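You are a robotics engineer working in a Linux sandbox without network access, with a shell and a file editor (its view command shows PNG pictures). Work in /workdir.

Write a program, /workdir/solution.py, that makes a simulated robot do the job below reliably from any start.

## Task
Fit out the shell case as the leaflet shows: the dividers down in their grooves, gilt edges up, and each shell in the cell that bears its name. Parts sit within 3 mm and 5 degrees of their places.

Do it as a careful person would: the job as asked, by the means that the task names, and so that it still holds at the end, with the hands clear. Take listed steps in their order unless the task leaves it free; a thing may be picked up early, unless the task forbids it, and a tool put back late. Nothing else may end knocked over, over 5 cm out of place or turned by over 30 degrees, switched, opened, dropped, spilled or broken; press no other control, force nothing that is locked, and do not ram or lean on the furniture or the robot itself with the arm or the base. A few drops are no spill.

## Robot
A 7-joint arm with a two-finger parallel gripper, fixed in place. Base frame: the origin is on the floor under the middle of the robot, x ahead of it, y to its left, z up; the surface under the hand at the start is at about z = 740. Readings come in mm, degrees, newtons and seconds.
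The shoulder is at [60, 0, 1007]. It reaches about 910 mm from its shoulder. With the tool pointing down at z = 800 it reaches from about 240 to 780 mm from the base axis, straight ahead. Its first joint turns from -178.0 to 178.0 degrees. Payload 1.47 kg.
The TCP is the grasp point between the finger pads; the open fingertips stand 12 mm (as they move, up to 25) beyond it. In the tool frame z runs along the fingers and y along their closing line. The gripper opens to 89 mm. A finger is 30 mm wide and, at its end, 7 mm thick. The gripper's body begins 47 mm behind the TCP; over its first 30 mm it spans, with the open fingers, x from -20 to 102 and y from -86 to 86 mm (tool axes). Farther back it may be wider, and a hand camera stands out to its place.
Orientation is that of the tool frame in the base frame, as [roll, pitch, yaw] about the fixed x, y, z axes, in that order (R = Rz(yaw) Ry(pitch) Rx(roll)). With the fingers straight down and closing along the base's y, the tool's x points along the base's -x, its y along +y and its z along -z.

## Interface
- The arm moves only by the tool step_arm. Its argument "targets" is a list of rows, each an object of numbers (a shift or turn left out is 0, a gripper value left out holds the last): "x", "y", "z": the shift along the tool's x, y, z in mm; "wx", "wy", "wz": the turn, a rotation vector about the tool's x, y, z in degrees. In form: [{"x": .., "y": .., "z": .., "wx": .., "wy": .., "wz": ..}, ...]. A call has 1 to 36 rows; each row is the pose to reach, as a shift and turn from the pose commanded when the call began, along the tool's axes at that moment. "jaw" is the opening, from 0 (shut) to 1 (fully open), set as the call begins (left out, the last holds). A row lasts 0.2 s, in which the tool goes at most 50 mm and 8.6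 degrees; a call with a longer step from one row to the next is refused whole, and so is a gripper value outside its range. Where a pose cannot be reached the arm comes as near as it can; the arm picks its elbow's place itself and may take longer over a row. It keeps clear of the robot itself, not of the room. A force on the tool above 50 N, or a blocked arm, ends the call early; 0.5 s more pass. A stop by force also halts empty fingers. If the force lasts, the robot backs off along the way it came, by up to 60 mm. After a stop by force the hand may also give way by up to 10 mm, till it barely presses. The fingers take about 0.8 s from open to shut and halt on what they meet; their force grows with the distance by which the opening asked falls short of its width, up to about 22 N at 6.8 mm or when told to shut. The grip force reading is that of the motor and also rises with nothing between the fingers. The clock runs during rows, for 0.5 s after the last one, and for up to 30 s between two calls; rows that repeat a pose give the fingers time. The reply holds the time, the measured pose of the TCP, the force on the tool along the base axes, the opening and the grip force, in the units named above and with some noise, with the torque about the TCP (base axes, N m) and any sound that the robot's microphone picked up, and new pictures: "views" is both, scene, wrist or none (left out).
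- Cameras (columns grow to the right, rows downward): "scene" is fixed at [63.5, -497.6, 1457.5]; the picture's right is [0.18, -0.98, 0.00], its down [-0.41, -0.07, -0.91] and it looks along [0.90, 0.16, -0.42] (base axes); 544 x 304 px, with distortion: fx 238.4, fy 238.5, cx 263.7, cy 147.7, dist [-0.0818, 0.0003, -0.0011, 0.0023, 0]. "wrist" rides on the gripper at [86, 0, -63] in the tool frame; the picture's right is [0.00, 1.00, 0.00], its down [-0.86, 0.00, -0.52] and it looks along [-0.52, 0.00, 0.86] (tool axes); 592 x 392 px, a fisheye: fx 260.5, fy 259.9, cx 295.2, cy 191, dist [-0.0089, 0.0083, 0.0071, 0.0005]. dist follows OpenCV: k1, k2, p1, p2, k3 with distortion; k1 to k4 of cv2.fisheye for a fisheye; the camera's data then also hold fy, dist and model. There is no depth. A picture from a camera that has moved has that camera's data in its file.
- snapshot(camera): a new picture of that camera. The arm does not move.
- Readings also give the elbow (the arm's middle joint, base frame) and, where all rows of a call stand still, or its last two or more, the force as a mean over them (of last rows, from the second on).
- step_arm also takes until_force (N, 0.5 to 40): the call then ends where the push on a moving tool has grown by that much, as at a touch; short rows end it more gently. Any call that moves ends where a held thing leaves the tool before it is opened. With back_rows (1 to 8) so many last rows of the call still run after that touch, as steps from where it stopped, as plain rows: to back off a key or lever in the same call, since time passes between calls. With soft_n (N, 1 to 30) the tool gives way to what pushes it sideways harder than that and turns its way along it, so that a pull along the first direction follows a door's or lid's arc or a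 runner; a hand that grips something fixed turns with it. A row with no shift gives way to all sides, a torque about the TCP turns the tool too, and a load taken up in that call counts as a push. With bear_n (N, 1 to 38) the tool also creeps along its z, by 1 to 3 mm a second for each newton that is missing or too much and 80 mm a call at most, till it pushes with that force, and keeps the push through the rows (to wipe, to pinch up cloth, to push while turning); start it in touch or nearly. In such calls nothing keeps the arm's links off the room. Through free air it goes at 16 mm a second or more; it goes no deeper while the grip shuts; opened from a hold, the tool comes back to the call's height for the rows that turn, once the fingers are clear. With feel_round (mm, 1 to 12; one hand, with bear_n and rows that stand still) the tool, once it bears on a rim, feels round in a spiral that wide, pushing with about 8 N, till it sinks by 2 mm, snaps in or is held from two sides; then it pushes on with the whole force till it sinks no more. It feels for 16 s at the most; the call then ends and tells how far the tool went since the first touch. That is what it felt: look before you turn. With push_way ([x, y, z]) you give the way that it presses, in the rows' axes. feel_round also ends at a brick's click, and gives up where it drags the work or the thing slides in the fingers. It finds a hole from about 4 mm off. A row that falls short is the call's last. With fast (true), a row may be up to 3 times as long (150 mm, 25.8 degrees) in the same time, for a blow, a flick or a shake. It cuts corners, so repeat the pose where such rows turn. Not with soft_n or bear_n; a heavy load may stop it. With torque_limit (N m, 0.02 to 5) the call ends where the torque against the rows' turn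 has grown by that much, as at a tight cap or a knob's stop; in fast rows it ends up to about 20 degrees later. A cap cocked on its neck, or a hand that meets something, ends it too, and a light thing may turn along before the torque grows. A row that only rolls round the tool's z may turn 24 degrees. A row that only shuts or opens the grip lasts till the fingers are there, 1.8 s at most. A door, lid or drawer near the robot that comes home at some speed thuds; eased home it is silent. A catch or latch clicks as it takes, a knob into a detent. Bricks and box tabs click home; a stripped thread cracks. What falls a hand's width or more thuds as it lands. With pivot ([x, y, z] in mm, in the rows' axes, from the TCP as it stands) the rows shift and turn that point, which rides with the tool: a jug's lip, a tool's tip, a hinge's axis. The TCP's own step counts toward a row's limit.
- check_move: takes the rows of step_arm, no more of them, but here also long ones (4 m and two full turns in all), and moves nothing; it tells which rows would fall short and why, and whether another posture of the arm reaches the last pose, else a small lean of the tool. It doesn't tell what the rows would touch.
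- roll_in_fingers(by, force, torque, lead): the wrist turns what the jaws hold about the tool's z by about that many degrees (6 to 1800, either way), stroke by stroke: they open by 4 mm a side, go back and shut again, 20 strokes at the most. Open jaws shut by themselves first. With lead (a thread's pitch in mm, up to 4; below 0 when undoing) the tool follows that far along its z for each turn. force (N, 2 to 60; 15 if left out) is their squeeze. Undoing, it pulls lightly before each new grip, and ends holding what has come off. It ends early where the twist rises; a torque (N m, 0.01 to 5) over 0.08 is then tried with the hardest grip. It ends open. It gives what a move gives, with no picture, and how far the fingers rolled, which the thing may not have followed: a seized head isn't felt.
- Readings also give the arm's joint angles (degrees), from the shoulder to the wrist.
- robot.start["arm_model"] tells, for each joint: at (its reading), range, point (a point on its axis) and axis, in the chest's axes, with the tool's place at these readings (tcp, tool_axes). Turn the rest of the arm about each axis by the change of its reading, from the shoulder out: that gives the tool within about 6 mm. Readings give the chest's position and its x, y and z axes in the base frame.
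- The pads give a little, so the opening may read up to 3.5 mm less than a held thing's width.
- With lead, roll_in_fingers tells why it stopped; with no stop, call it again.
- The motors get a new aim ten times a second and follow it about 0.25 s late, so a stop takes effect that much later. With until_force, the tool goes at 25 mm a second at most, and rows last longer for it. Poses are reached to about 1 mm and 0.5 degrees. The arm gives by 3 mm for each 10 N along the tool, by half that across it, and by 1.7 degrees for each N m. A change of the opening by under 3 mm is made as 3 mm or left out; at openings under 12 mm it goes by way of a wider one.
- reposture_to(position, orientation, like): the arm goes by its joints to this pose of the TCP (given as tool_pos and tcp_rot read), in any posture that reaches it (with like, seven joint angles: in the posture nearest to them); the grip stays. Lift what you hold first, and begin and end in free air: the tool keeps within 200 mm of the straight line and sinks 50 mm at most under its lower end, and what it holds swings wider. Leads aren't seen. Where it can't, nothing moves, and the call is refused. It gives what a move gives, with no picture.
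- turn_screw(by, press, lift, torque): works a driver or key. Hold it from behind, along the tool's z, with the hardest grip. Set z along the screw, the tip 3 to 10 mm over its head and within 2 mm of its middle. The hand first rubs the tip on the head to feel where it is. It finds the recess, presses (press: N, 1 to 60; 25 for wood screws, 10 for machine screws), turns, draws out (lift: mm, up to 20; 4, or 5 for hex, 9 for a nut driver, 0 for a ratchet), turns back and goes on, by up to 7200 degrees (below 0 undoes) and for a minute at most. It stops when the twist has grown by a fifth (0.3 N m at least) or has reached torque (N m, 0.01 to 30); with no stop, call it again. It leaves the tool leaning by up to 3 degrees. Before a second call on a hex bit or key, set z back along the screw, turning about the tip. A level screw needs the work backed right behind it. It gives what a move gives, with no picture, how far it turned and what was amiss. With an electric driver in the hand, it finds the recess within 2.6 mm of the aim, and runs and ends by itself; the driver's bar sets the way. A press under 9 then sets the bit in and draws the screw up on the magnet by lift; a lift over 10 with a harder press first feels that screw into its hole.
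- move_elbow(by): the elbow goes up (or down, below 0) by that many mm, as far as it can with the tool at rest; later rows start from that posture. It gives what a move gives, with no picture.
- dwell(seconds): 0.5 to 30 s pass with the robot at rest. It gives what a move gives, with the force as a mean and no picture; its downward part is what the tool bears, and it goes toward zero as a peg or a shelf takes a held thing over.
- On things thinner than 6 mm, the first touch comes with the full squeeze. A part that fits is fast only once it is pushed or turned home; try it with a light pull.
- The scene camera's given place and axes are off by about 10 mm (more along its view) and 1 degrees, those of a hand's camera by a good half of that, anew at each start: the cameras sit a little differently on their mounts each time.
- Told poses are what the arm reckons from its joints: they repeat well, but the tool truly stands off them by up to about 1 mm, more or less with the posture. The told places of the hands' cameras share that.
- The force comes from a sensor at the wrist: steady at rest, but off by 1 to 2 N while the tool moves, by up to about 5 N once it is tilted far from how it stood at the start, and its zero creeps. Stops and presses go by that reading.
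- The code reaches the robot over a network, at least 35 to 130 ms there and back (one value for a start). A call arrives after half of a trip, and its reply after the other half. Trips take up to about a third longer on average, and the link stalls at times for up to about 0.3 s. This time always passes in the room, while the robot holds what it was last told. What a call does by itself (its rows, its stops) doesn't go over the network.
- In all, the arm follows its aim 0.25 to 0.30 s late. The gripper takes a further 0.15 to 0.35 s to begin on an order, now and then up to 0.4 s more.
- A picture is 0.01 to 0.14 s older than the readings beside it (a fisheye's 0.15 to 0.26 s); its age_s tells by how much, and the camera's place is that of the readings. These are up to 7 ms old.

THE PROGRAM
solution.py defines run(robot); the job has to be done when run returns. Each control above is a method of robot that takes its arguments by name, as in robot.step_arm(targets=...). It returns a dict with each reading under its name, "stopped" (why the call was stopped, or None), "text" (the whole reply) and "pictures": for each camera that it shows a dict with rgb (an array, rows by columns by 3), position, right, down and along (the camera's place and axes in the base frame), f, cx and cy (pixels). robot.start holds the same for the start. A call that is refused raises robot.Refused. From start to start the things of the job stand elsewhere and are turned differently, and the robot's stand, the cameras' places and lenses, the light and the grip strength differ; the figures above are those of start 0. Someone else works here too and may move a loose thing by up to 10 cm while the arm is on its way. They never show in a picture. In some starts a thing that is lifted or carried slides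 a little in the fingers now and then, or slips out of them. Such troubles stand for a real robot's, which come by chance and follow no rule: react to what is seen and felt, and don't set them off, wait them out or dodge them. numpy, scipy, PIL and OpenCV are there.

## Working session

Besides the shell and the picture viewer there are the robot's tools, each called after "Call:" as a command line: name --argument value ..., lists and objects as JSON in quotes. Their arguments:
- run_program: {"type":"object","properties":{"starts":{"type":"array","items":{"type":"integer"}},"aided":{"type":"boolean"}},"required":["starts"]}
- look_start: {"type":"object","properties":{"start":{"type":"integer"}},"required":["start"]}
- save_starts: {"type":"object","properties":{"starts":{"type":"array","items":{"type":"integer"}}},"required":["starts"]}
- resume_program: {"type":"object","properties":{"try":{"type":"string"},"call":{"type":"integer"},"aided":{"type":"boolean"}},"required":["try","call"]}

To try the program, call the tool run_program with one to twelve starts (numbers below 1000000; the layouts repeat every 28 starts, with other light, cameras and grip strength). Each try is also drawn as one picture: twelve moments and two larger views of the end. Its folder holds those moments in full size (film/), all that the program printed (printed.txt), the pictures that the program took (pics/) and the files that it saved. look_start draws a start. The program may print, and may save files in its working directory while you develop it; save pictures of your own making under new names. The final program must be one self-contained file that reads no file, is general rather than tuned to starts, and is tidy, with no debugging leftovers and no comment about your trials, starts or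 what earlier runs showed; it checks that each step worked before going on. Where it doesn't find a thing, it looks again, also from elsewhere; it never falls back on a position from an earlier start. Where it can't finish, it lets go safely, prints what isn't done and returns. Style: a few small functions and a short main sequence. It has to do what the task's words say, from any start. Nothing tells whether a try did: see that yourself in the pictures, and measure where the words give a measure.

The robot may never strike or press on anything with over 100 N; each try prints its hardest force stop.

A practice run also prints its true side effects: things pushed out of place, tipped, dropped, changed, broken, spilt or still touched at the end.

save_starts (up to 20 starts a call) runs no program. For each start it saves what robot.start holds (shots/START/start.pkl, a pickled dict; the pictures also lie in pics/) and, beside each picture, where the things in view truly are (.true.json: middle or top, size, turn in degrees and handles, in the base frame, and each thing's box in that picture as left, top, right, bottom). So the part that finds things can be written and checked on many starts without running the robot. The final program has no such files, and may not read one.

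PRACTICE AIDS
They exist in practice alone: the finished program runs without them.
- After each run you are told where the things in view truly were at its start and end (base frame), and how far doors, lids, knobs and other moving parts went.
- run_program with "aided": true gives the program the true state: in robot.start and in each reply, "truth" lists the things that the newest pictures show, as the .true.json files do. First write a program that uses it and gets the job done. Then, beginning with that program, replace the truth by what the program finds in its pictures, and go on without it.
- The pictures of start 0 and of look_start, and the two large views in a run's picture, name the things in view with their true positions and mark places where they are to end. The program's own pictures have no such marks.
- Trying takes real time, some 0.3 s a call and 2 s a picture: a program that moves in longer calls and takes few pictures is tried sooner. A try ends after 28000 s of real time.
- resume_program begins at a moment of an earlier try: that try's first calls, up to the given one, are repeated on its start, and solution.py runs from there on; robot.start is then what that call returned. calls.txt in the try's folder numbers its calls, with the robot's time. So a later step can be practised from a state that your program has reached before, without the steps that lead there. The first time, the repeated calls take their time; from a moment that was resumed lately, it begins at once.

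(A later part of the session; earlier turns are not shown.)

```bash
cd /workdir && cat src/c_case.py src/d_div.py
```

```text
# ---------------------------------------------------------------- the case and the leaflet

RIM, FLOOR = 774.0, 746.7
OUTSIDE, INSIDE = np.array([130.0, 112.0]), np.array([118.0, 100.0])
CELL = np.array([81.0, 69.0])
WHOLE_TABLE = pose_of(560, 80, RIM), (340, 660)
GILT = np.array([0.5, 0.5, -1])
LEVEL = np.array([10, 10, 0, 3, 0, 0])
CASE = [(FELT, 0.4, patch(96, 78, step=6)), (ROSEWOOD, 0.4, border(124, 106)),
        (CLOTH, 0.2, border(146, 128))]
LEAFLET = [(PAPER, 0.6, patch(2, 204, x=6)), (CLOTH, 0.4, patch(4, 204, x=-9)),
           (PAPER, -0.1, patch(2, 8, 6, 224)), (PAPER, -0.1, patch(2, 8, 6, -224))]


def case_edges(eye, divided=False):
    """The edges of the case's rim as seen from eye (origin on the rim), and of its gilt grid."""
    edges = []
    for axis, side in itertools.product((0, 1), (-1, 1)):
        out, along, pitch = np.eye(3)[axis] * side, np.eye(3)[1 - axis], CELL[1 - axis]
        lines = [(OUTSIDE[axis], (-1, eye @ out < OUTSIDE[axis], 0)), (INSIDE[axis], (1, 0, -0.5))]
        lines += [(CELL[axis] / 2 - 3 * face, face * GILT) for face in (-1, 1)] * divided
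        for (offset, channel), cell in itertools.product(lines, (-1, 0, 1)):
            middle, half = out * offset + along * pitch * cell, along * (pitch / 2 - 8)
            edges.append(edge(middle - half, middle + half, out, channel))
    return np.concatenate(edges)


def in_case(case, points, margin=0):
    return np.all(np.abs(to_local(case, points)[..., :2]) < OUTSIDE + margin, axis=-1)


def cell_middle(case, points):
    """The middle of the nearest cell, in the case's frame."""
    return np.clip(np.rint(to_local(case, points)[..., :2] / CELL), -1, 1) * CELL


def against_ground(view, case, points):
    """Which points the camera sees against the cloth or a cell's floor, not the case's wood."""
    rays = points - view.position
    ends = [view.position + rays * (z - view.position[2]) / rays[..., 2:] for z in (FLOOR, RIM)]
    middle = cell_middle(case, ends[0])
    in_cell = [np.abs(to_local(case, end)[..., :2] - middle) < CELL / 2 - 4 for end in ends]
    return np.all(in_cell, axis=(0, -1)) | ~(in_case(case, ends[0], 2) | in_case(case, ends[1], 2))


def label_score(view, case):
    """How white the strips are where the names stand, if the case reads this way round."""
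    strips = np.stack([patch(100, 3, y=row * CELL[1] + 25) for row in (-1, 0)])
    points = to_world(case - (RIM - FLOOR) * UP, strips)
    return np.sum(PAPER(view.colours(points)) * view.sees(points))


def spot_case(view):
    score, case = search(view, CASE, *WHOLE_TABLE, 5, range(0, 180, 4))
    return case if score > 0.4 else None


def spot_leaflet(view):
    """How well the leaflet shows, and the middle of its lower front edge, heading into it."""
    return search(view, LEAFLET, pose_of(820, 100, TABLE), (150, 450), 3, range(-30, 31, 2))


# ---------------------------------------------------------------- keeping clear

def box(pose, half_x, half_y, height):
    """An obstacle that stands on the table: the pose of its middle, and its half sizes."""
    return pose_of(*pose[:2], TABLE + height / 2, pose[3]), np.array([half_x, half_y, height / 2])


def hand_points(gap):
    """Points on the fingers, their links, the hand's body and its camera, in the tool's frame."""
    tip, inner = -tip_length(gap), gap / 2
    blocks = [(np.linspace(-15, 15, 7), inner + np.array([0, 3.5, 7]), tip + np.arange(0, 37, 4)),
              ([-8, -3, 3, 8], [inner + 10.4, inner + 13.8], tip + np.arange(8, 37, 4)),
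              ([-15, 0, 15], [inner + 14, inner + 24], [tip + 40]),
              ([-20, 0, 20], [0, inner + 20, inner + 42], [47, 85]),
              ([-40, 40], [0, 40], [80, 160, 240]), ([70, 104], [0, 22], [45, 85]),
              ([-85], [0, 25], [110, 190])]
    half = np.array([point for block in blocks for point in itertools.product(*block)])
    return np.r_[half, half * [1, -1, 1]]


def clearance(pose, gap, obstacles):
    """How near the hand comes to any of the obstacles; below zero it runs into one."""
    points, nearest = to_world(pose, hand_points(gap)), np.inf
    for middle, half in obstacles:
        beyond = np.abs(to_local(middle, points)) - half
        gaps = np.linalg.norm(np.maximum(beyond, 0), axis=1) + np.minimum(beyond.max(axis=1), 0)
        nearest = min(nearest, gaps.min())
    return nearest


def walls(case, divided=True):
    """The case's walls, and its dividers, as obstacles."""
    lines = [(124, 0, 6, 112), (0, 106, 130, 6), *[(40.5, 0, 3, 100), (0, 34.5, 118, 3)] * divided]
    return [box(moved(case, x * side, y * side), half_x, half_y, RIM - TABLE)
            for x, y, half_x, half_y in lines for side in (-1, 1)]


def leaning_face(foot):
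    """The leaflet as an obstacle, with some room to spare."""
    face = compose(foot + pose_of(0, 0, 0, 0, -25), pose_of(90, 0, 150))
    return face, np.array([100.0, 222.0, 170.0])


# ---------------------------------------------------------------- looking around

CRUISE = 850.0
SWERVES = sorted(itertools.product((0, 30, -30, 60, -60, -100, -150), (0, 0.5, 1)),
                 key=lambda swerve: abs(swerve[0]) + 140 * swerve[1])
STATIONS = [pose_of(*(SHOULDER[:2] + out * heading(way)), z, way, pitch)
            for way, out, z, pitch in ((45, 540, 990, 33), (10, 540, 990, 33), (-25, 540, 990, 33),
                                       (-40, 400, 980, 0), (0, 400, 980, 0), (40, 400, 980, 0))]


class Bench:
    """The arm, and where things were last seen."""

    def __init__(self, robot):
        self.arm = Arm(robot)
        self.case = self.leaflet = self.rack = self.rack_middle = None
        self.taken_at = self.in_hand = None
        self.rack_turn, self.roll_axis, self.divided = 0, 0, False
        self.shells, self.fallen, self.backs = {}, set(), {}

    def move_case(self, case):
        """Note a new place of the case, and of the shells that lie in it."""
        for shell, pose in self.shells.items():
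            if in_case(self.case, pose[:3]):
                self.shells[shell] = compose(case, relative(self.case, pose))
        self.case = case

    def leave(self, place):
        """Note where the shell in the hand is left; if it is gone already, it has fallen."""
        if not self.arm.holding:
            self.fallen.add(self.in_hand)
        self.shells[self.in_hand], self.in_hand = place, None

    def allows(self, pose, gap=FULL_GAP, spare=0.0):
        return reachable(pose, spare) and (
            self.leaflet is None or clearance(pose, gap, [leaning_face(self.leaflet)]) > 0)

    def route(self, start, goal):
        """Poses by way of which the tool crosses over: straight, swerving, or leaning less."""
        steps = np.linspace(0, 1, 6)[1:, None]
        for spare, (out, upright), part in itertools.product((8, 0), SWERVES, (0.25, 0)):
            vias = [start + t * (goal - start) for t in (part, 1 - part)]
            vias = [via + pose_of(*out * heading(azimuth(via)), 2 * upright * via[4], 0,
                                  -upright * via[4]) for via in vias]
            legs = [(start, vias[0], 0), (*vias, spare), (goal, vias[1], 0)]
            if all(self.allows(pose, self.arm.gap, margin)
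                   for a, b, margin in legs for pose in a + steps * (b - a)):
                return vias if out or upright else []
        return []

    def travel(self, goal, height):
        """Rise to the height, cross over, and go on to the goal."""
        arm = self.arm
        ends = [np.r_[p[:2], max(p[2], height), p[3:]] for p in (arm.aim, goal)]
        for pose in (ends[0], *self.route(*ends), ends[1], goal):
            if np.abs(pose - arm.aim).max() > 0.05:
                arm.go(pose)
        arm.aim = arm.aim + 0.3 * (arm.pose - arm.aim)

    def look_from(self, pose):
        arm = self.arm
        joints = arm.reply["joint angles"]
        if not arm.holding and (abs(joints[2]) > 50 or joints[5] < 0):
            way = azimuth(arm.aim)
            arm.slide(np.r_[arm.aim[:2], max(arm.aim[2], CRUISE), arm.aim[3:]])
            arm.slide(pose_of(*(SHOULDER[:2] + 420 * heading(way)), 960, way))
            arm.straighten()
        self.travel(pose, CRUISE)
        return self.arm.look()

    def look_down(self, target, height, pitches=(25, 33, 15, 5), yaws=None):
        """Look with the camera at this height straight over the target, or as near as it gets."""
        yaws = azimuth(target) + np.array([0, 40, -40, 80, -80]) if yaws is None else yaws
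        for back, yaw, pitch in itertools.product(range(0, 301, 20), yaws, pitches):
            pose = unwound(pose_of(*target[:2], TABLE + height, yaw, pitch))
            pose[:3] -= axes(pose) @ [86, 0, 63] + np.r_[back * heading(azimuth(target)), 0]
            if pose[2] > RIM + 35 and self.allows(pose):
                return self.look_from(pose)
        raise Trouble("there is no place to look from")

    def seek(self, what, spot, near=None, views=()):
        """Try spot on the views at hand, from over the last known place, then from all around."""
        close = (self.look_down(near, 260) for _ in range(near is not None))
        for view in itertools.chain(views, close, map(self.look_from, STATIONS)):
            found = spot(view)
            if found is not None:
                return found
        raise Trouble(f"{what} is not to be seen")


def calibrate(bench):
    """Look at the case from all sides, for its place and the true mounting of the camera."""
    for _ in range(4):
        rough = bench.seek("the case", spot_case, bench.case, [bench.look_down(bench.case, 250)])
        views = [bench.look_down(rough, 250)]
        for turn, height, ahead, left in ((-120, 900, -10, 0), (-120, 835, -25, 0), (0, 835, -25, 0),
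                                          (0, 880, -25, -140), (0, 920, 0, 0), (0, 880, -25, 140),
                                          (120, 900, -10, 0), (120, 835, -25, 0)):
            pose = moved(pose_of(*rough[:2], height, azimuth(rough) + turn), ahead, left)
            if bench.allows(pose):
                views.append(bench.look_from(pose))
        share, case = fit(views, case_edges, rough, LEVEL, (20, 10, 5, 3), loose_mount=True)
        bench.case = max((case, moved(case, turn=180)), key=lambda c: label_score(views[0], c))
        if share > 0.8:
            bench.arm.mount = views[0].mount
            return
    raise Trouble("the case cannot be measured")


def get_bearings(bench):
    views = []
    for pose in STATIONS:
        views.insert(0, bench.look_from(pose))
        score, foot = best_of(map(spot_leaflet, views))
        if score > 0.9 - 0.08 * len(views) and len(views) > 1:
            break
    else:
        raise Trouble("the leaflet is not to be seen")
    bench.leaflet, bench.case = foot, bench.seek("the case", spot_case, views=views)
    calibrate(bench)


def sees_case(bench, view):
    """Measure the case anew in this view. False if it is not where it was."""
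    share, case = fit([view], lambda eye: case_edges(eye, bench.divided), bench.case,
                      [10, 10, 2, 3, 0.5, 0.5])
    if share > 0.55:
        bench.move_case(pose_of(*case[:2], RIM, case[3]))
    return share > 0.55


def find_case(bench):
    """Look down on the case and measure it, wherever it stands now."""
    for _ in range(3):
        view = bench.look_down(bench.case, 230)
        if sees_case(bench, view):
            return view
        bench.move_case(aligned(bench.seek("the case", spot_case, bench.case, [view]), bench.case[3]))
    raise Trouble("the case cannot be measured")


def close_on(bench, gap, what):
    """Close the fingers to this gap, and check that they hold something."""
    bench.taken_at = bench.arm.aim
    bench.arm.open_to(gap)
    if not bench.arm.holding:
        raise Trouble(f"the fingers did not get {what}")


def withdraw(arm):
    arm.slide(np.r_[arm.aim[:2], max(arm.aim[2], RIM + 40), arm.aim[3:]], 12)


def let_go(bench):
    """Set down whatever is held where it was taken from, and lift the hand clear."""
    arm = bench.arm
    try:
        if arm.holding:
            if distance(arm.aim, bench.taken_at) > 3:
                bench.travel(bench.taken_at + 50 * UP, CRUISE)
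            arm.feel_down(bench.taken_at, 2)
    except Trouble:
        arm.feel_down(np.r_[arm.aim[:2], TABLE, arm.aim[3:]], 0)
    if bench.in_hand:
        bench.leave(pose_of(*arm.pose[:2], TABLE))
    if arm.holding:
        arm.open_to(arm.gap + 5)
    withdraw(arm)


# ---------------------------------------------------------------- the dividers

HALF_LENGTH = {"long": 122.5, "short": 104.5}
GROOVES = [("long", pose_of(0, 34.5, 0)), ("long", pose_of(0, -34.5, 0)),
           ("short", pose_of(40.5, 0, 0, 90)), ("short", pose_of(-40.5, 0, 0, 90))]
DIVIDER_GAP, SLOT_PITCH, RACK = 28.0, 48.0, (90, 100)


def divider_pattern(kind):
    half = HALF_LENGTH[kind]
    pattern = [(gold, 0.6, patch(half, 0))]
    for side in (-1, 1):
        pattern += [(gold, -0.3, patch(half, 0, y=9 * side)),
                    (gold, 0.2, patch(6, 0, x=(half - 9) * side)),
                    (gold, -0.2, patch(6, 1, x=(half + 10) * side))]
    return pattern


def gilt_stretches(kind):
    """From where to where the edge is gilt; the notches cut it into three on a long divider."""
    half = HALF_LENGTH[kind]
    return np.reshape([-half, *[-44, -37, 37, 44] * (kind == "long"), half], (-1, 2))


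def divider_edges(kind):
    edges = []
    for start, end in gilt_stretches(kind):
        edges += [edge((start + 3, y, 0), (end - 3, y, 0), (0, -y / 3, 0), GILT) for y in (-3, 3)]
        edges += [edge((x, -1, 0), (x, 1, 0), (inward, 0, 0), GILT)
                  for x, inward in ((start, 1), (end, -1))]
    return lambda eye: np.concatenate(edges)


def shows_gilt(view, kind, pose):
    """Whether the gilt edge is in view, and begins and ends where it should."""
    line = patch(HALF_LENGTH[kind] + 10, 0, step=1)
    bounds, points = gilt_stretches(kind).ravel(), to_world(pose, line)
    colours = view.colours(points[None])[0]
    telling = view.sees(points) & (np.abs(line[:, :1] - bounds).min(axis=1) > 2)
    telling &= ndimage.minimum_filter1d(colours.max(axis=1), 9) > 35
    wrong = np.where(np.searchsorted(bounds, line[:, 0]) % 2, gold(colours) < 0.1, gold(colours) > 0.5)
    return telling.mean() > 0.3 and np.sum(wrong & telling) < 3


def measure_divider(view, kind, near):
    """The pose of the middle of the gilt edge, if a divider of this kind stands near there."""
    score, rough = search(view, divider_pattern(kind), near, (30, 12), 1.5, np.arange(-3, 3.1, 0.75))
    for start in (near, rough) * int(score > 0.25):
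        pose = fit([view], divider_edges(kind), start, LEVEL, (8, 5, 3))[1]
        if shows_gilt(view, kind, pose):
            return pose
    return None


def spot_rack(view, case):
    """Roughly the pose of one of the dividers that stand outside the case."""
    score, line = search(view, divider_pattern("short"), *WHOLE_TABLE, 3, range(0, 180, 2),
                         lambda points: ~in_case(case, points))
    return line if score > 0.35 else None


def racked_dividers(bench, count):
    """The kinds and poses of the dividers in the rack, from the nearest to the farthest."""
    found = []
    for height in (240, 290, 200):
        line = bench.seek("the rack", lambda view: spot_rack(view, bench.case), bench.rack)
        view, found = bench.look_down(line, height), []
        line = search(view, divider_pattern("short"), line, (30, 24), 2, range(-8, 9))[1]
        for slot in range(-3, 4):
            for kind in HALF_LENGTH:
                pose = measure_divider(view, kind, moved(line, left=SLOT_PITCH * slot))
                if pose is not None and not in_case(bench.case, pose[:3]):
                    found.append((kind, pose))
                    break
        if len(found) >= count:
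            break
    if found:
        bench.rack = np.mean([pose for _, pose in found], axis=0)
    return sorted(found, key=lambda item: distance(item[1], SHOULDER))


def divider_grips():
    """Tool poses in a divider's frame, the handiest first."""
    grips = []
    for offset, pitch in itertools.product((13, 6, 0, -8, -20, -30, -45, -60), range(0, 41, 5)):
        lean = pose_of(offset, 0, -23 if offset > -50 else -17, 0, pitch)
        grip = compose(lean + 15 * np.sin(np.radians(pitch)) * UP, tip_length(6) * UP)
        grips.append((abs(pitch - 24) + abs(offset - 13 + pitch / 3), grip))
    return [grip for _, grip in sorted(grips, key=lambda item: item[0])]


def gripping_pose(bench, divider, grip, obstacles=()):
    """A tool pose that holds the divider so, from either end, with room to lift it; or None."""
    poses = [unwound(compose(moved(divider, turn=turn), grip)) for turn in (0, 180)]
    for pose in sorted(poses, key=lambda pose: abs(pose[3] - azimuth(pose))):
        if bench.allows(pose) and bench.allows(pose + 60 * UP) and clearance(pose, 14, obstacles) > 2:
            return pose
    return None


def seating_pose(bench, kind, groove, grip):
    around = walls(bench.case, False) + walls(bench.case)[6:] * (kind == "short")
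    return gripping_pose(bench, compose(bench.case, groove), grip, around)


def plan_divider(bench, kind, divider, groove):
    """A grip that suits both where the divider stands and its groove; or None."""
    return next((grip for grip in divider_grips() if gripping_pose(bench, divider, grip) is not None
                 and seating_pose(bench, kind, groove, grip) is not None), None)


def grip_divider(bench, kind, divider, grip, pose):
    """Measure the divider once more from just over the tool pose, and take hold of it."""
    arm = bench.arm
    arm.open_to(50)
    divider = measure_divider(bench.look_from(pose + 60 * UP), kind, divider)
    if divider is None:
        raise Trouble(f"the {kind} divider is no longer where it was")
    pose = compose(aligned(divider, pose[3]), grip)
    arm.open_to(DIVIDER_GAP)
    arm.go(pose + 30 * UP)
    arm.go(pose, 3, until_force=5)
    close_on(bench, 0, f"the {kind} divider")


def turn_rack(bench, handle, angles):
    """Turn the rack on the spot, by the first of the angles that suits, holding a short divider."""
    side = np.sign(to_local(handle, bench.rack_middle[:3])[1])
    middle = moved(handle, left=1.5 * SLOT_PITCH * side)
    for angle, grip in itertools.product(angles, divider_grips()):
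        start = gripping_pose(bench, handle, grip)
        turns = np.linspace(0, angle, 20)
        if start is not None and all(bench.allows(turned_about(start, middle, t)) for t in turns):
            grip_divider(bench, "short", handle, grip, start)
            stopped = bench.arm.follow([turned_about(bench.arm.aim, middle, t) for t in turns[1:]],
                                       until_force=12)
            bench.rack_turn += bench.arm.aim[3] - bench.taken_at[3]
            bench.arm.open_to(DIVIDER_GAP)
            withdraw(bench.arm)
            if not stopped:
                return
            break
    raise Trouble("the rack cannot be turned")


def fetch_divider(bench, kind, groove, left):
    """Take the farthest divider of this kind out of the rack, which holds so many; gives the grip.

    A rack that is partly out of reach is turned, and turned back before the last one is taken.
    """
    for _ in range(4):
        racked = racked_dividers(bench, left)
        divider = next((pose for name, pose in racked[::-1] if name == kind), None)
        if divider is None:
            raise Trouble(f"there is no {kind} divider in the rack")
        if bench.rack_middle is None or len(racked) == len(GROOVES):
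            bench.rack_middle = bench.rack
        grip = plan_divider(bench, kind, divider, groove)
        if len(racked) == 1 and abs(bench.rack_turn) > 8:
            turn_rack(bench, divider, [-bench.rack_turn])
        elif grip is None:
            turn_rack(bench, racked[0][1], [
                angle for angle in sorted(range(-90, 91, 10), key=abs)[1:] if all(
                    plan_divider(bench, name, turned_about(pose, bench.rack_middle, angle * share),
                                 groove) is not None
                    for name, pose in racked for share in (0.65, 1))])
        else:
            grip_divider(bench, kind, divider, grip, gripping_pose(bench, divider, grip))
            return grip
    raise Trouble(f"the {kind} divider is out of reach")


def aim_divider(bench, kind, groove, grip):
    """Bring the held divider just over its groove; gives the tool pose that seats it."""
    arm, held = bench.arm, inverse(grip)
    for _ in range(3):
        pose = seating_pose(bench, kind, groove, grip)
        if pose is None:
            break
        bench.travel(pose + 45 * UP, RIM + 55)
        view = arm.look()
        if not sees_case(bench, view):
            find_case(bench)
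            continue
        divider = fit([view], divider_edges(kind), compose(view.tool, held), [4, 2, 0, 1, 0, 0],
                      (10, 5, 3))[1]
        held = relative(view.tool, divider)
        dbg('held', compose(grip, held), arm.gap)
        pose = compose(aligned(compose(bench.case, groove), pose[3]), inverse(held))
        arm.go(pose + 33 * UP, 10)
        return pose
    raise Trouble(f"the {kind} divider cannot be brought over its groove")


def lower_divider(arm, seat):
    """Lower the divider into its groove, trying a little to each side where it catches."""
    shifts = np.array([(0, 0.6, 0, 0), (0.7, 0, 0, 0), (0, 0.4, 0, 0.3), (0, 0.4, 0, -0.3),
                       (0, 1.3, 0, 0), (1.5, 0, 0, 0), (2.5, 0, 0, 0)])
    for shift in [(), *(side * shift for shift in shifts for side in (1, -1))]:
        pose = moved(seat, *shift)
        arm.slide(pose + min(arm.aim[2] + 2.5 - seat[2], 33) * UP)
        arm.slide(pose - UP, 1, until_force=2.2)
        if 2 < arm.pose[2] - seat[2] < 20:
            dbg('  push', round(arm.pose[2] - seat[2], 1))
            arm.slide(pose - UP, 1, until_force=7)
        dbg('  lower', shift, round(arm.pose[2] - seat[2], 1), arm.reply['force'], arm.reply['ft_torque'])
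        if not arm.holding:
            break
        if arm.pose[2] < seat[2] + 5:
            return
    raise Trouble("the divider does not go into its groove")


def pressed_home(bench, kind, groove):
    """Press on the gilt edge with shut fingers. True if it is level with the rim."""
    arm = bench.arm
    seats = (seating_pose(bench, kind, groove, grip) for grip in divider_grips())
    seat = next((seat for seat in seats if seat is not None), None)
    if seat is None:
        raise Trouble(f"the {kind} divider is out of reach in the case")
    touch = seat + (RIM - to_world(seat, [-15, 0, -tip_length(0)])[2]) * UP
    arm.open_to(0)
    bench.travel(touch + 15 * UP, CRUISE)
    height = arm.feel_down(touch, 5, 8)
    withdraw(arm)
    dbg('pressed', round(height, 1))
    return -4.5 < height < 2


def fit_divider(bench, index):
    """Set a divider into its groove, until it is seen and felt to be down in it."""
    kind, groove = GROOVES[index]
    arm = bench.arm
    for _ in range(4):
        arm.open_to(FULL_GAP)
        view, seat = find_case(bench), compose(bench.case, groove)
        line = to_world(seat, patch(HALF_LENGTH[kind] - 10, 1))[None]
        if gold(view.colours(line)[view.sees(line)]).mean() > 0.5 and pressed_home(bench, kind, groove):
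            return
        divider = measure_divider(view, kind, seat)
        if divider is None:
            grip = fetch_divider(bench, kind, groove, len(GROOVES) - index)
        else:
            grip = plan_divider(bench, kind, divider, groove)
            grip_divider(bench, kind, divider, grip, gripping_pose(bench, divider, grip))
        arm.go(arm.aim + 15 * UP, 5)
        arm.go(arm.aim + 35 * UP, 15)
        lower_divider(arm, aim_divider(bench, kind, groove, grip))
        arm.open_to(14)
        withdraw(arm)
    raise Trouble(f"the {kind} divider is not down in its groove")
```

```bash
cd /workdir && cat src/e_shellsee.py src/f_shellmove.py
```

```text
# ---------------------------------------------------------------- the shells

def arc(half_x, half_y, angles, x=0.0, y=0.0):
    return heading(np.array(angles)).T * [half_x, half_y] + [x, y]


def mirrored(*half):
    return np.r_[half, np.array(half[::-1]) * [1, -1]]


def fivefold(*points):
    return np.concatenate([np.array(points) @ [heading(a), heading(a + 90)] for a in range(0, 360, 72)])


class Shell:
    """A kind of shell, in the frame in which the leaflet shows it.

    Level is the height of its outline. Where the outline fits in several turns, the light marks
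    (or dark ones, with a contrast of -1) tell them apart.
    """

    def __init__(self, name, cell, colour, height, level, outline, turns=1, marks=(), contrast=1):
        self.name, self.cell, self.height, self.level = name, CELL * cell, height, level
        self.turns, self.marks, self.contrast = turns, np.array(marks), contrast
        self.colour = np.float32(colour)
        ring = np.r_[outline, outline[:1]]
        along = np.r_[0, np.cumsum(np.linalg.norm(np.diff(ring, axis=0), axis=1))]
        steps = np.linspace(0, along[-1], 80, endpoint=False)
        self.outline = np.c_[tuple(np.interp(steps, along, ring[:, i]) for i in (0, 1)) + (0 * steps,)]
        self.inward = unit(np.cross(UP[:3], np.gradient(self.outline, axis=0)))
        self.inward *= -np.sign(np.sum(self.inward * self.outline))
        length, width = np.ptp(self.outline[:, :2], axis=0)
        self.slender, self.wide = length > 1.3 * width, width > 48
        self.facet = -5.7 * (name == "whelk")
        self.holds = np.array((0, 180) if self.slender else (90, 270)) + self.facet
        self.waist = -13 if name == "turret" else -99
        self.rolls = name in ("whelk", "turret", "olive")
        self.paint = paint(tint(self.colour), (0.12 + 0.2 * (name == "starfish"), 0.13, 0.6))

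    def upset(self):
        """The shell as it may show after a fall: its rim on top, in the colours of either side."""
        other = copy.copy(self)
        belly = paint(tint(np.float32(BELLIES.get(self.name, self.colour))), (0.1, 0.08, 0.5))
        other.paint = lambda rgb: np.maximum(self.paint(rgb), belly(rgb))
        other.level, other.turns = self.height, 1
        return other

    def pattern(self, like):
        body = np.concatenate([self.outline * size for size in (0.3, 0.55, 0.7, 0.85)])
        return [(like, 1, body), (like, -0.7, self.outline - 4 * self.inward)]

    def against(self, ground):
        """A function that tells the shell (1) from this ground (0), in light or shadow."""
        way = unit(self.colour - (self.colour @ unit(ground)) * unit(ground))
        full = min(0.7 * unit(self.colour) @ way, 0.28)
        return lambda rgb: np.clip(rgb @ way / (np.linalg.norm(rgb, axis=-1) + 20) / full, 0, 1)


Sighting = collections.namedtuple("Sighting", "score share size pose")
BELLIES = {"cockle": (205, 203, 175), "cowrie": (135, 119, 106)}
ROUND = range(0, 360, 10)
SHELLS = [
    Shell("scallop", (-1, 1), (220, 148, 160), 15, 2, mirrored(
        (24.3, 14.7), (18, 15), (15.3, 13), (2, 27.3), (-6, 26.8), (-13.7, 23.3), (-20.2, 16.3),
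        (-23.7, 8), (-24.5, 1))[:, ::-1]),
    Shell("whelk", (0, 1), (205, 142, 80), 27, 13, mirrored(
        (-29.3, 0.7), (-12, 6.7), (3.5, 14), (12.5, 15), (16, 11), (20, 10), (29.3, 0.5))),
    Shell("cockle", (1, 1), (165, 149, 111), 19, 3, arc(21.9, 23.9, ROUND), 360, np.concatenate(
        [arc(21.8 * f, 23.9 * f, np.arange(2.2, 360, 12), y=10.7 * (1 - f))
         for f in np.arange(0.35, 0.83, 0.05)])),
    Shell("cowrie", (-1, 0), (88, 58, 44), 20, 8, mirrored(
        (-23.7, 3), (-21, 8.5), (-15.3, 12.7), (-7, 15.3), (2, 15), (13.3, 12), (19.3, 8), (23.8, 2)),
        2, [(-19.3, 5.3), (8.5, 9), (8.4, 0), (-15.2, 6.7), (13.8, 7.1), (-1.9, 6.5), (-7.9, -1.9)]),
    Shell("starfish", (0, 0), (155, 42, 32), 14, 3, fivefold((27.5, 0), (21.3, 4), (10.2, 7.4), (10.4, 19)),
          5, [(-13.9, 11.6), (14.1, 0.4), (4.5, -8.1), (-12.4, 5.8), (8.2, -1.9), (-0.7, 8.1), (8.8, -16.4)]),
    Shell("moon snail", (1, 0), (160, 176, 190), 21, 6, arc(19.9, 19.9, ROUND), 360, np.r_[
        arc(15.2, 15.2, range(85, 167, 4)), arc(10.1, 10.1, range(230, 358, 8), x=1.9)], -1),
    Shell("turret", (-1, -1), (210, 203, 128), 18, 9, mirrored(
        (-31.5, 1), (-30.3, 3.3), (-26.5, 5.3), (-23.5, 9.3), (-20.5, 10.3), (18, 3.5), (31.5, 0.7))),
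    Shell("urchin", (0, -1), (135, 172, 128), 22, 8, arc(20.9, 20.9, ROUND), 360, np.r_[
        fivefold(*np.concatenate([arc(r, r, (3, 21)) for r in (11, 15)])),
        [(14.9, 11.1), (-0.7, -18.9), (18.4, -3.7), (1.6, 7.7), (-5.1, -17.2), (11.7, -6.9),
         (-14.4, -7.2), (7, 11.6)]]),
    Shell("olive", (1, -1), (122, 100, 165), 20, 10, mirrored(
        (-25.8, 1), (-24.3, 3.7), (-16.7, 8), (-3.5, 10.5), (8, 11), (15.7, 9), (18.5, 5), (25.8, 0.5))),
]


def ground_colour(view, pose):
    around = view.colours(grid(pose, 36, 36, 3)).reshape(-1, 3)
    return np.average(around, axis=0, weights=CLOTH(around) + FELT(around) + 1e-9)


def settle(view, shell, solid, pose, telling):
    """Lay the outline on the edge of the solid patch; gives the share that fits, size and pose."""
    soft = cv2.GaussianBlur(solid(view.colours(grid(pose, 44, 44, 0.5))), (0, 0), 2.6)
    outline = shell.outline[telling(to_world(pose, shell.outline - 2 * shell.inward))]

    def misses(change):
        places = to_world(pose_of(*change[:2], 0, change[2]), outline * (1 + change[3] / 25))
        return np.r_[ndimage.map_coordinates(soft, (places[:, 1::-1].T + 44) * 2, order=1) - 0.6,
                     change / 50]

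    best = optimize.least_squares(misses, np.zeros(4), loss="cauchy", f_scale=0.12)
    share = np.sum(np.abs(best.fun[:-4]) < 0.17) / max(len(outline), 50)
    return share, 1 + best.x[3] / 25, moved(pose, *best.x[:2], turn=best.x[2])


def turn_by_marks(view, shell, pose):
    """Of the turns that the outline allows, the one in which the shell's marks show best."""
    dome = grid(np.zeros(6), 32, 32, 0.25)
    bulge = 1 - np.sum((dome[..., :2] / shell.outline[:, :2].max(axis=0)) ** 2, axis=-1)
    dome[..., 2] = (shell.height - shell.level) * np.sqrt(np.maximum(bulge, 0))
    shade = np.log(view.colours(to_world(pose, dome))[..., 1] + 12)
    detail = cv2.GaussianBlur(shade, (0, 0), 1.5) - cv2.GaussianBlur(shade, (0, 0), 8)
    turns = np.arange(0, 360, 360 / shell.turns)
    marks = np.stack([shell.marks @ [heading(turn), heading(turn + 90)] for turn in turns])
    scores = [shell.contrast * sample(detail, (marks + shift[:2] + 32) * 4).mean(axis=1)
              for shift in patch(0.3, 0.3, step=0.3)]
    return moved(pose, turn=turns[np.max(scores, axis=0).argmax()])


def measure_shell(view, shell, near, case):
    """How well the shell's colour and outline show near there, its apparent size and its pose.

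    Both near and the pose are at the height of what the shell lies on.
    """
    def telling(points):
        return against_ground(view, case, points)

    score, pose = search(view, shell.pattern(shell.paint), near + shell.level * UP, (16, 16), 2,
                         range(0, 360, 15), telling=telling)
    solid = shell.against(ground_colour(view, pose))
    rims = [(solid, side, shell.outline + 1.5 * side * shell.inward) for side in (1, -1)]
    pose = search(view, shell.pattern(solid) + rims, pose, (10, 10), 0.5, range(0, 360, 4),
                  telling=telling)[1]
    share, size, pose = settle(view, shell, solid, pose, telling)
    if shell.turns > 1:
        pose = turn_by_marks(view, shell, pose)
    return Sighting(score, share, size, pose - shell.level * UP)


def spot_shell(view, shell, case, shunned):
    """Where the shell's colour shows best, on the cloth or in the case, away from shunned places."""
    def best_in(area, half, inside, extra):
        def allowed(points):
            apart = [np.hypot(*np.moveaxis(points - pose[:3], -1, 0)[:2]) > 18 for pose in shunned]
            return np.all([in_case(case, points) == inside, *apart], axis=0)

        return search(view, shell.pattern(shell.paint) + extra, area - 20 * UP, half, 3,
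                      range(0, 360 // shell.turns, 20), allowed,
                      lambda points: against_ground(view, case, points))

    outside, spot = best_in(*WHOLE_TABLE, False, [(CLOTH, 0.5, border(38, 38))])
    return best_of([(outside - 0.45, spot), best_in(case, INSIDE, True, [])])


def speckles(view, shell, pose):
    """The fine pattern on the back of a shell that is round like a barrel."""
    back = grid(np.zeros(6), 20, 8, 0.4)
    bulge = np.sqrt(np.maximum(shell.level ** 2 - back[..., 1] ** 2, 0))
    back[..., 2] = shell.level + bulge * (1 - (back[..., 0] / 32) ** 2)
    shade = np.log(view.colours(to_world(pose, back))[..., 1] + 12)
    detail = cv2.GaussianBlur(shade, (0, 0), 1) - cv2.GaussianBlur(shade, (0, 0), 2.5)
    detail -= detail.mean(axis=1, keepdims=True)
    return np.tanh(detail / np.abs(detail).mean())


def silhouette(bench, view, shell, near):
    """The points that the shell covers as seen from above, however it lies; none if it is absent."""
    points = grid(near + 12 * UP, 70, 70, 1)
    colours, telling = view.colours(points), against_ground(view, bench.case, points)
    like = shell.paint(colours)
    solid = shell.against(ground_colour(view, near))(colours) > 0.6
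    solid &= telling & (CLOTH(colours) + FELT(colours) < 0.3)
    solid &= (np.abs(to_local(bench.rack_middle, points)[..., :2]) > RACK).any(axis=-1)
    for other, pose in bench.shells.items():
        if other.name != shell.name:
            foreign = (distance(points.T, pose).T < 38) & (other.paint(colours) > like)
            solid, like = solid & ~foreign, like * ~foreign
    heart = ndimage.gaussian_filter(like * telling, 4) * (distance(points.T, near).T < 22)
    if heart.max() < 0.3:
        return np.zeros((0, 3))
    away = ndimage.distance_transform_edt(heart < heart.max())
    core = (ndimage.distance_transform_edt(solid) > 4.5) & (away < 24) | (away < 3)
    likely = (solid & (PAPER(colours) < 0.1) | (like > 0.3)) & (away < 36)
    labels = np.select([core, likely, away < 48], [cv2.GC_FGD, cv2.GC_PR_FGD, cv2.GC_PR_BGD])
    shades = np.clip((tint(colours) - [0, 0, 4.2]) * [90, 90, 40] + 128, 0, 255)
    labels = cv2.grabCut(np.uint8(shades), np.uint8(labels), None, None, None, 2,
                         cv2.GC_INIT_WITH_MASK)[0]
    parts = ndimage.label(ndimage.binary_opening(labels % 2, np.ones((3, 3))))[0]
    return points[parts == parts[away == 0].max()]


# ---------------------------------------------------------------- moving the shells

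LAY = -4.0
PLAY = 1.6


def shell_place(case, shell, lay=LAY):
    """Where the leaflet shows the shell: in the middle of its cell, a little below the name."""
    middle = (shell.outline.min(axis=0) + shell.outline.max(axis=0)) / 2
    return compose(case, pose_of(shell.cell[0] - middle[0], shell.cell[1] + lay, FLOOR - RIM))


class Grip:
    """A hold on a shell: the tool's pose in the shell's frame, with the tips on the ground.

    A slender shell that is taken askew turns square to the fingers as they close.
    """

    def __init__(self, shell, turn, pitch):
        square = pose_of(0, 0, 0, 180 * round(turn / 180) + shell.facet if shell.slender else turn)
        spots = to_local(square, shell.outline[shell.outline[:, 0] > shell.waist])
        touches = [spots[side > side.max() - 0.2] for side in (-spots[:, 1], spots[:, 1])]
        forked = any(np.diff(np.sort(touch[:, 0])).max(initial=0) > 10 for touch in touches)
        right, left = (touch.mean(axis=0) for touch in touches)
        spread, (ahead, aside, _) = abs(left[0] - right[0]), (left + right) / 2
        behind = min(shell.level / np.tan(np.radians(2 * pitch + 0.01)), 15)
        slack = max(min(behind - 8 - spread / 2, abs(ahead)), 0)
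        if shell.waist > -30:
            ahead, slack = (shell.waist + 15) * heading(square[3])[0], 0
        middle = moved(square, ahead - slack * np.sign(ahead), aside, turn=turn - square[3])
        spots = to_local(middle, shell.outline)
        self.middle, self.skew, self.width = middle, abs(turn - square[3]), left[1] - right[1]
        self.span = 2 * np.abs(spots[np.abs(spots[:, 0]) < 22, 1]).max()
        self.square = spread < 1.5 and not forked
        self.sound = self.skew <= 54 and spread <= 2 * behind + 3 and not (forked and pitch)
        self.pose = compose(moved(middle, -behind) + pose_of(0, 0, 0, 0, pitch),
                            pose_of(15, 0, tip_length(self.width)))

    def on(self, pose):
        return unwound(compose(pose, self.pose))


def first_clear(start, end, gap, obstacles, margin=0.5):
    """The first pose on the way from start to end at which the hand is clear; or None."""
    poses = np.linspace(start, end, int(2 * np.linalg.norm((end - start)[:3])) + 2)
    return next((pose for pose in poses if clearance(pose, gap, obstacles) > margin), None)


def surroundings(bench, shell):
    """Everything that the hand has to keep off while it handles this shell."""
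    others = [box(pose, *np.abs(other.outline[:, :2]).max(axis=0) + 1, pose[2] - TABLE + other.height)
              for other, pose in bench.shells.items() if other is not shell and (
                  not in_case(bench.case, pose[:3]) or distance(pose, bench.shells[shell]) > 35)]
    return walls(bench.case) + others + [box(bench.rack_middle, *RACK, 15)]


def opening(bench, shell, pose, grip):
    """How wide the fingers can be as they come down for this grip; None if they cannot come."""
    tool, obstacles = grip.on(pose), surroundings(bench, shell)
    if all(bench.allows(tool + up * UP, grip.span + 10) for up in (0, 50)):
        for room in (10, 7, 4):
            if all(clearance(tool + up * UP, grip.span + room, obstacles) > room / 5 - 0.7
                   for up in (0, 15, 30)):
                return grip.span + room
    return None


def entry(bench, shell, grip):
    """The lowest tool pose in the shell's cell at which the fingers can let go; or None."""
    tool = grip.on(shell_place(bench.case, shell, -1 if shell.slender else -2.5))
    tool = first_clear(tool, tool + (30 if shell.wide else 0) * UP, grip.width + PLAY,
                       walls(bench.case), 0.3)
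    if tool is not None and all(bench.allows(tool + up * UP, grip.width) for up in (0, 40)):
        return tool
    return None


def direct_grip(bench, shell, pose):
    """A grip that takes the shell from this pose straight to its place; or None."""
    for pitch in (0, 10, 20):
        grips = [Grip(shell, turn, pitch) for turn in shell.holds]
        grips = [grip for grip in grips if grip.sound and opening(bench, shell, pose, grip)
                 and entry(bench, shell, grip) is not None]
        if grips:
            return min(grips, key=lambda grip: abs(wrap(grip.on(pose)[3] - azimuth(pose))))
    return None


def spare_grips(bench, shell, pose):
    """All grips that can take the shell from this pose, the surest first."""
    grips = [(pitch, Grip(shell, turn, pitch))
             for turn in range(0, 360, 18) for pitch in range(0, 51, 10)]
    grips.sort(key=lambda item: item[0] + 1.5 * item[1].skew)
    return (grip for _, grip in grips if grip.sound and opening(bench, shell, pose, grip))


def take_shell(bench, shell, pose, grip):
    """Feel for the ground on both sides of the shell, grip it and lift it over the case's rim."""
    arm, tool, gap = bench.arm, grip.on(pose), opening(bench, shell, pose, grip)
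    shorter = (tip_length(grip.width) - tip_length(gap)) * np.cos(np.radians(tool[4]))
    arm.open_to(gap)
    bench.travel(tool + 35 * UP, RIM + 40)
    ground = arm.feel_down(tool - shorter * UP, 3)
    if ground > 2:
        raise Trouble(f"the fingers came down on something by the {shell.name}")
    arm.go(tool + (ground - 0.3) * UP)
    close_on(bench, grip.width - 9, f"the {shell.name}")
    bench.in_hand = shell
    dbg('  took', shell.name, 'turn', grip.pose[3], 'pitch', round(grip.pose[4]), 'w', round(grip.width, 1), 'open', round(gap, 1), 'gap', arm.gap, 'ground', round(ground, 1), arm.reply['force'])
    arm.go(tool + 48 * UP, 10)
    if not arm.holding:
        raise Trouble(f"the {shell.name} slipped out")


def come_free(arm, rest, gap):
    """Open and withdraw from a cell, but not while a finger leans on a divider and would lift it."""
    arm.open_to(gap)
    for _ in range(3):
        push = (arm.force - rest) @ axes(arm.aim)[:, 1]
        if abs(push) < 0.8:
            break
        dbg('  unload', round(push, 1), arm.reply['grip_force'])
        arm.slide(moved(arm.aim, left=0.5 * np.sign(push)))
    withdraw(arm)


def lay_in_cell(bench, shell, grip):
    """Lay the held shell in its place, or let it go as low over it as the fingers fit."""
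    arm = bench.arm
    for _ in range(2):
        bench.travel(grip.on(shell_place(bench.case, shell)) + 42 * UP, 0)
        if sees_case(bench, arm.look()):
            break
        find_case(bench)
    tool, place = entry(bench, shell, grip), grip.on(shell_place(bench.case, shell))
    if tool is None:
        raise Trouble(f"the cell of the {shell.name} is out of reach")
    arm.go(np.r_[tool[:2], place[2] + 36, tool[3:]])
    rest, height = arm.force, arm.feel_down(tool, 0 if shell.wide else 3)
    dbg('  laid', 'drop', round(tool[2] - place[2], 1), 'met', round(height, 1), arm.reply['force'], arm.gap)
    if height > 5 or not arm.holding:
        raise Trouble(f"the {shell.name} does not go into its cell")
    tool[2] = place[2] = arm.pose[2]
    nearest = first_clear(place, tool, arm.gap + PLAY, walls(bench.case), 0.1)
    if nearest is not None and not shell.wide:
        arm.go(nearest)
    bench.leave(shell_place(bench.case, shell))
    come_free(arm, rest, arm.gap + PLAY + shell.wide)


def free_spots(bench, shell, near):
    """A few bare places on the table, well within reach, the nearest first."""
    view = bench.look_down(pose_of(*(SHOULDER[:2] + 480 * heading(azimuth(near))), 0), 280)
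    spots = [pose_of(*(SHOULDER[:2] + out * heading(way)), TABLE)
             for out in range(360, 601, 40) for way in range(-50, 61, 5)]
    taken = [pose for other, pose in bench.shells.items() if other is not shell]
    found = []
    for spot in sorted(spots, key=lambda spot: distance(spot, near)):
        around = grid(spot, 45, 45, 5)
        if (all(distance(spot, pose) > 80 for pose in taken) and not in_case(bench.case, spot[:3], 70)
                and np.mean(CLOTH(view.colours(around)) * view.sees(around) > 0.3) > 0.97):
            found.append(spot)
    return found[:8]


def restage(bench, shell, pose, suits):
    """Lay the shell on a bare place, turned to suit the next step. False if there is no way."""
    grips = spare_grips(bench, shell, pose)
    first = next(grips, None)
    spots = free_spots(bench, shell, pose) if first else []
    for grip in itertools.chain([first], grips):
        for spot, turn in itertools.product(spots, sorted(range(-180, 180, 30), key=abs)):
            goal = moved(spot, turn=pose[3] + turn)
            square = moved(goal, turn=wrap(grip.pose[3] - shell.facet, 180) * shell.slender)
            if opening(bench, shell, goal, grip) and all(
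                    suits(bench, shell, moved(square, turn=t)) for t in (-25, 0, 25)):
                take_shell(bench, shell, pose, grip)
                bench.travel(grip.on(goal) + 48 * UP, 0)
                set_down(bench, grip.on(goal), goal)
                return True
    return False


def set_down(bench, tool, place):
    """Lower the held shell till it touches the table, and let it go."""
    arm = bench.arm
    arm.feel_down(tool, 3)
    bench.leave(place)
    arm.open_to(arm.gap + 8)
    withdraw(arm)


def pinches(bench, shell, pose, goal):
    """Ways to draw the shell to the goal by its flanks: worth, gap, width, first and last pose."""
    off, obstacles = relative(pose, goal), walls(bench.case)
    twist, shift = np.clip(wrap(off[3]), -30, 30), np.hypot(*off[:2])
    margin = 0.5 if shell.rolls else 1.3
    if shell.wide:
        goal, twist = moved(pose, *off[:2] * (1 + 1.2 / max(shift, 2))), twist + np.clip(twist / 2, -2, 2)
    for turn in shell.holds if shell.slender else range(0, 360, 18):
        grip = Grip(shell, turn, 0)
        ends = [grip.on(pose), grip.on(np.r_[goal[:3], pose[3] + twist, 0, 0])]
        ends[1][3] = ends[0][3] + twist
        gap = next((gap for gap in np.arange(grip.width + 8, 5, -1)
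                    if all(clearance(end, gap, obstacles) > margin for end in ends)), 0)
        if gap and all(bench.allows(end + up * UP, gap) for end in ends for up in (0, 40)):
            along = abs(heading(turn + 90) @ off[:2]) / max(shift, abs(twist), 1)
            yield min(gap / grip.width, 1.1) + 0.4 * along, gap, grip.width, *ends


def draw_shell(bench, shell, pose, goal, choice):
    """Draw the shell to the goal in its cell: pinched, nudged, or pressed on where it is flat."""
    arm = bench.arm
    ways = sorted(pinches(bench, shell, pose, goal), key=lambda way: -way[0])[:4]
    if not ways:
        raise Trouble(f"the {shell.name} cannot be reached in its cell")
    _, gap, width, start, end = ways[choice % len(ways)]
    arm.open_to(gap)
    bench.travel(start + 32 * UP, RIM + 40)
    rest = arm.force
    arm.slide(start - 2 * UP, 1.5, until_force=2.5)
    height = arm.pose[2] - start[2]
    dbg('  draw', 'turn', round(wrap(start[3] - pose[3])), 'gap', round(gap, 1), round(width, 1), 'h', round(height, 1), arm.force - rest, arm.gap, 0 + (height < 8 and not shell.wide))
    if shell.wide or height > 0.75 * shell.height:
        arm.follow(np.linspace(start, end, 7)[[0, 0, 0, 1, 2, 3, 4, 5, 6]] + height * UP, bear_n=3)
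    elif height < 8 or shell.rolls:
        down = (height - 0.5 if height > 2 else 0.5) * UP
        arm.open_to(min(gap, width - 2) - 4, start + down)
        arm.follow(np.linspace(start, end, 9)[1:] + down)
        gap = min(arm.gap + PLAY, gap)
    else:
        end = np.r_[end[:3] + 0.4 * unit(end[:3] - start[:3] + 1e-6), start[3:]]
        arm.follow(np.linspace(start, end, 6)[[0, 1, 2, 3, 4, 5, 5]] + (height + 1) * UP)
    come_free(arm, rest, gap)
```

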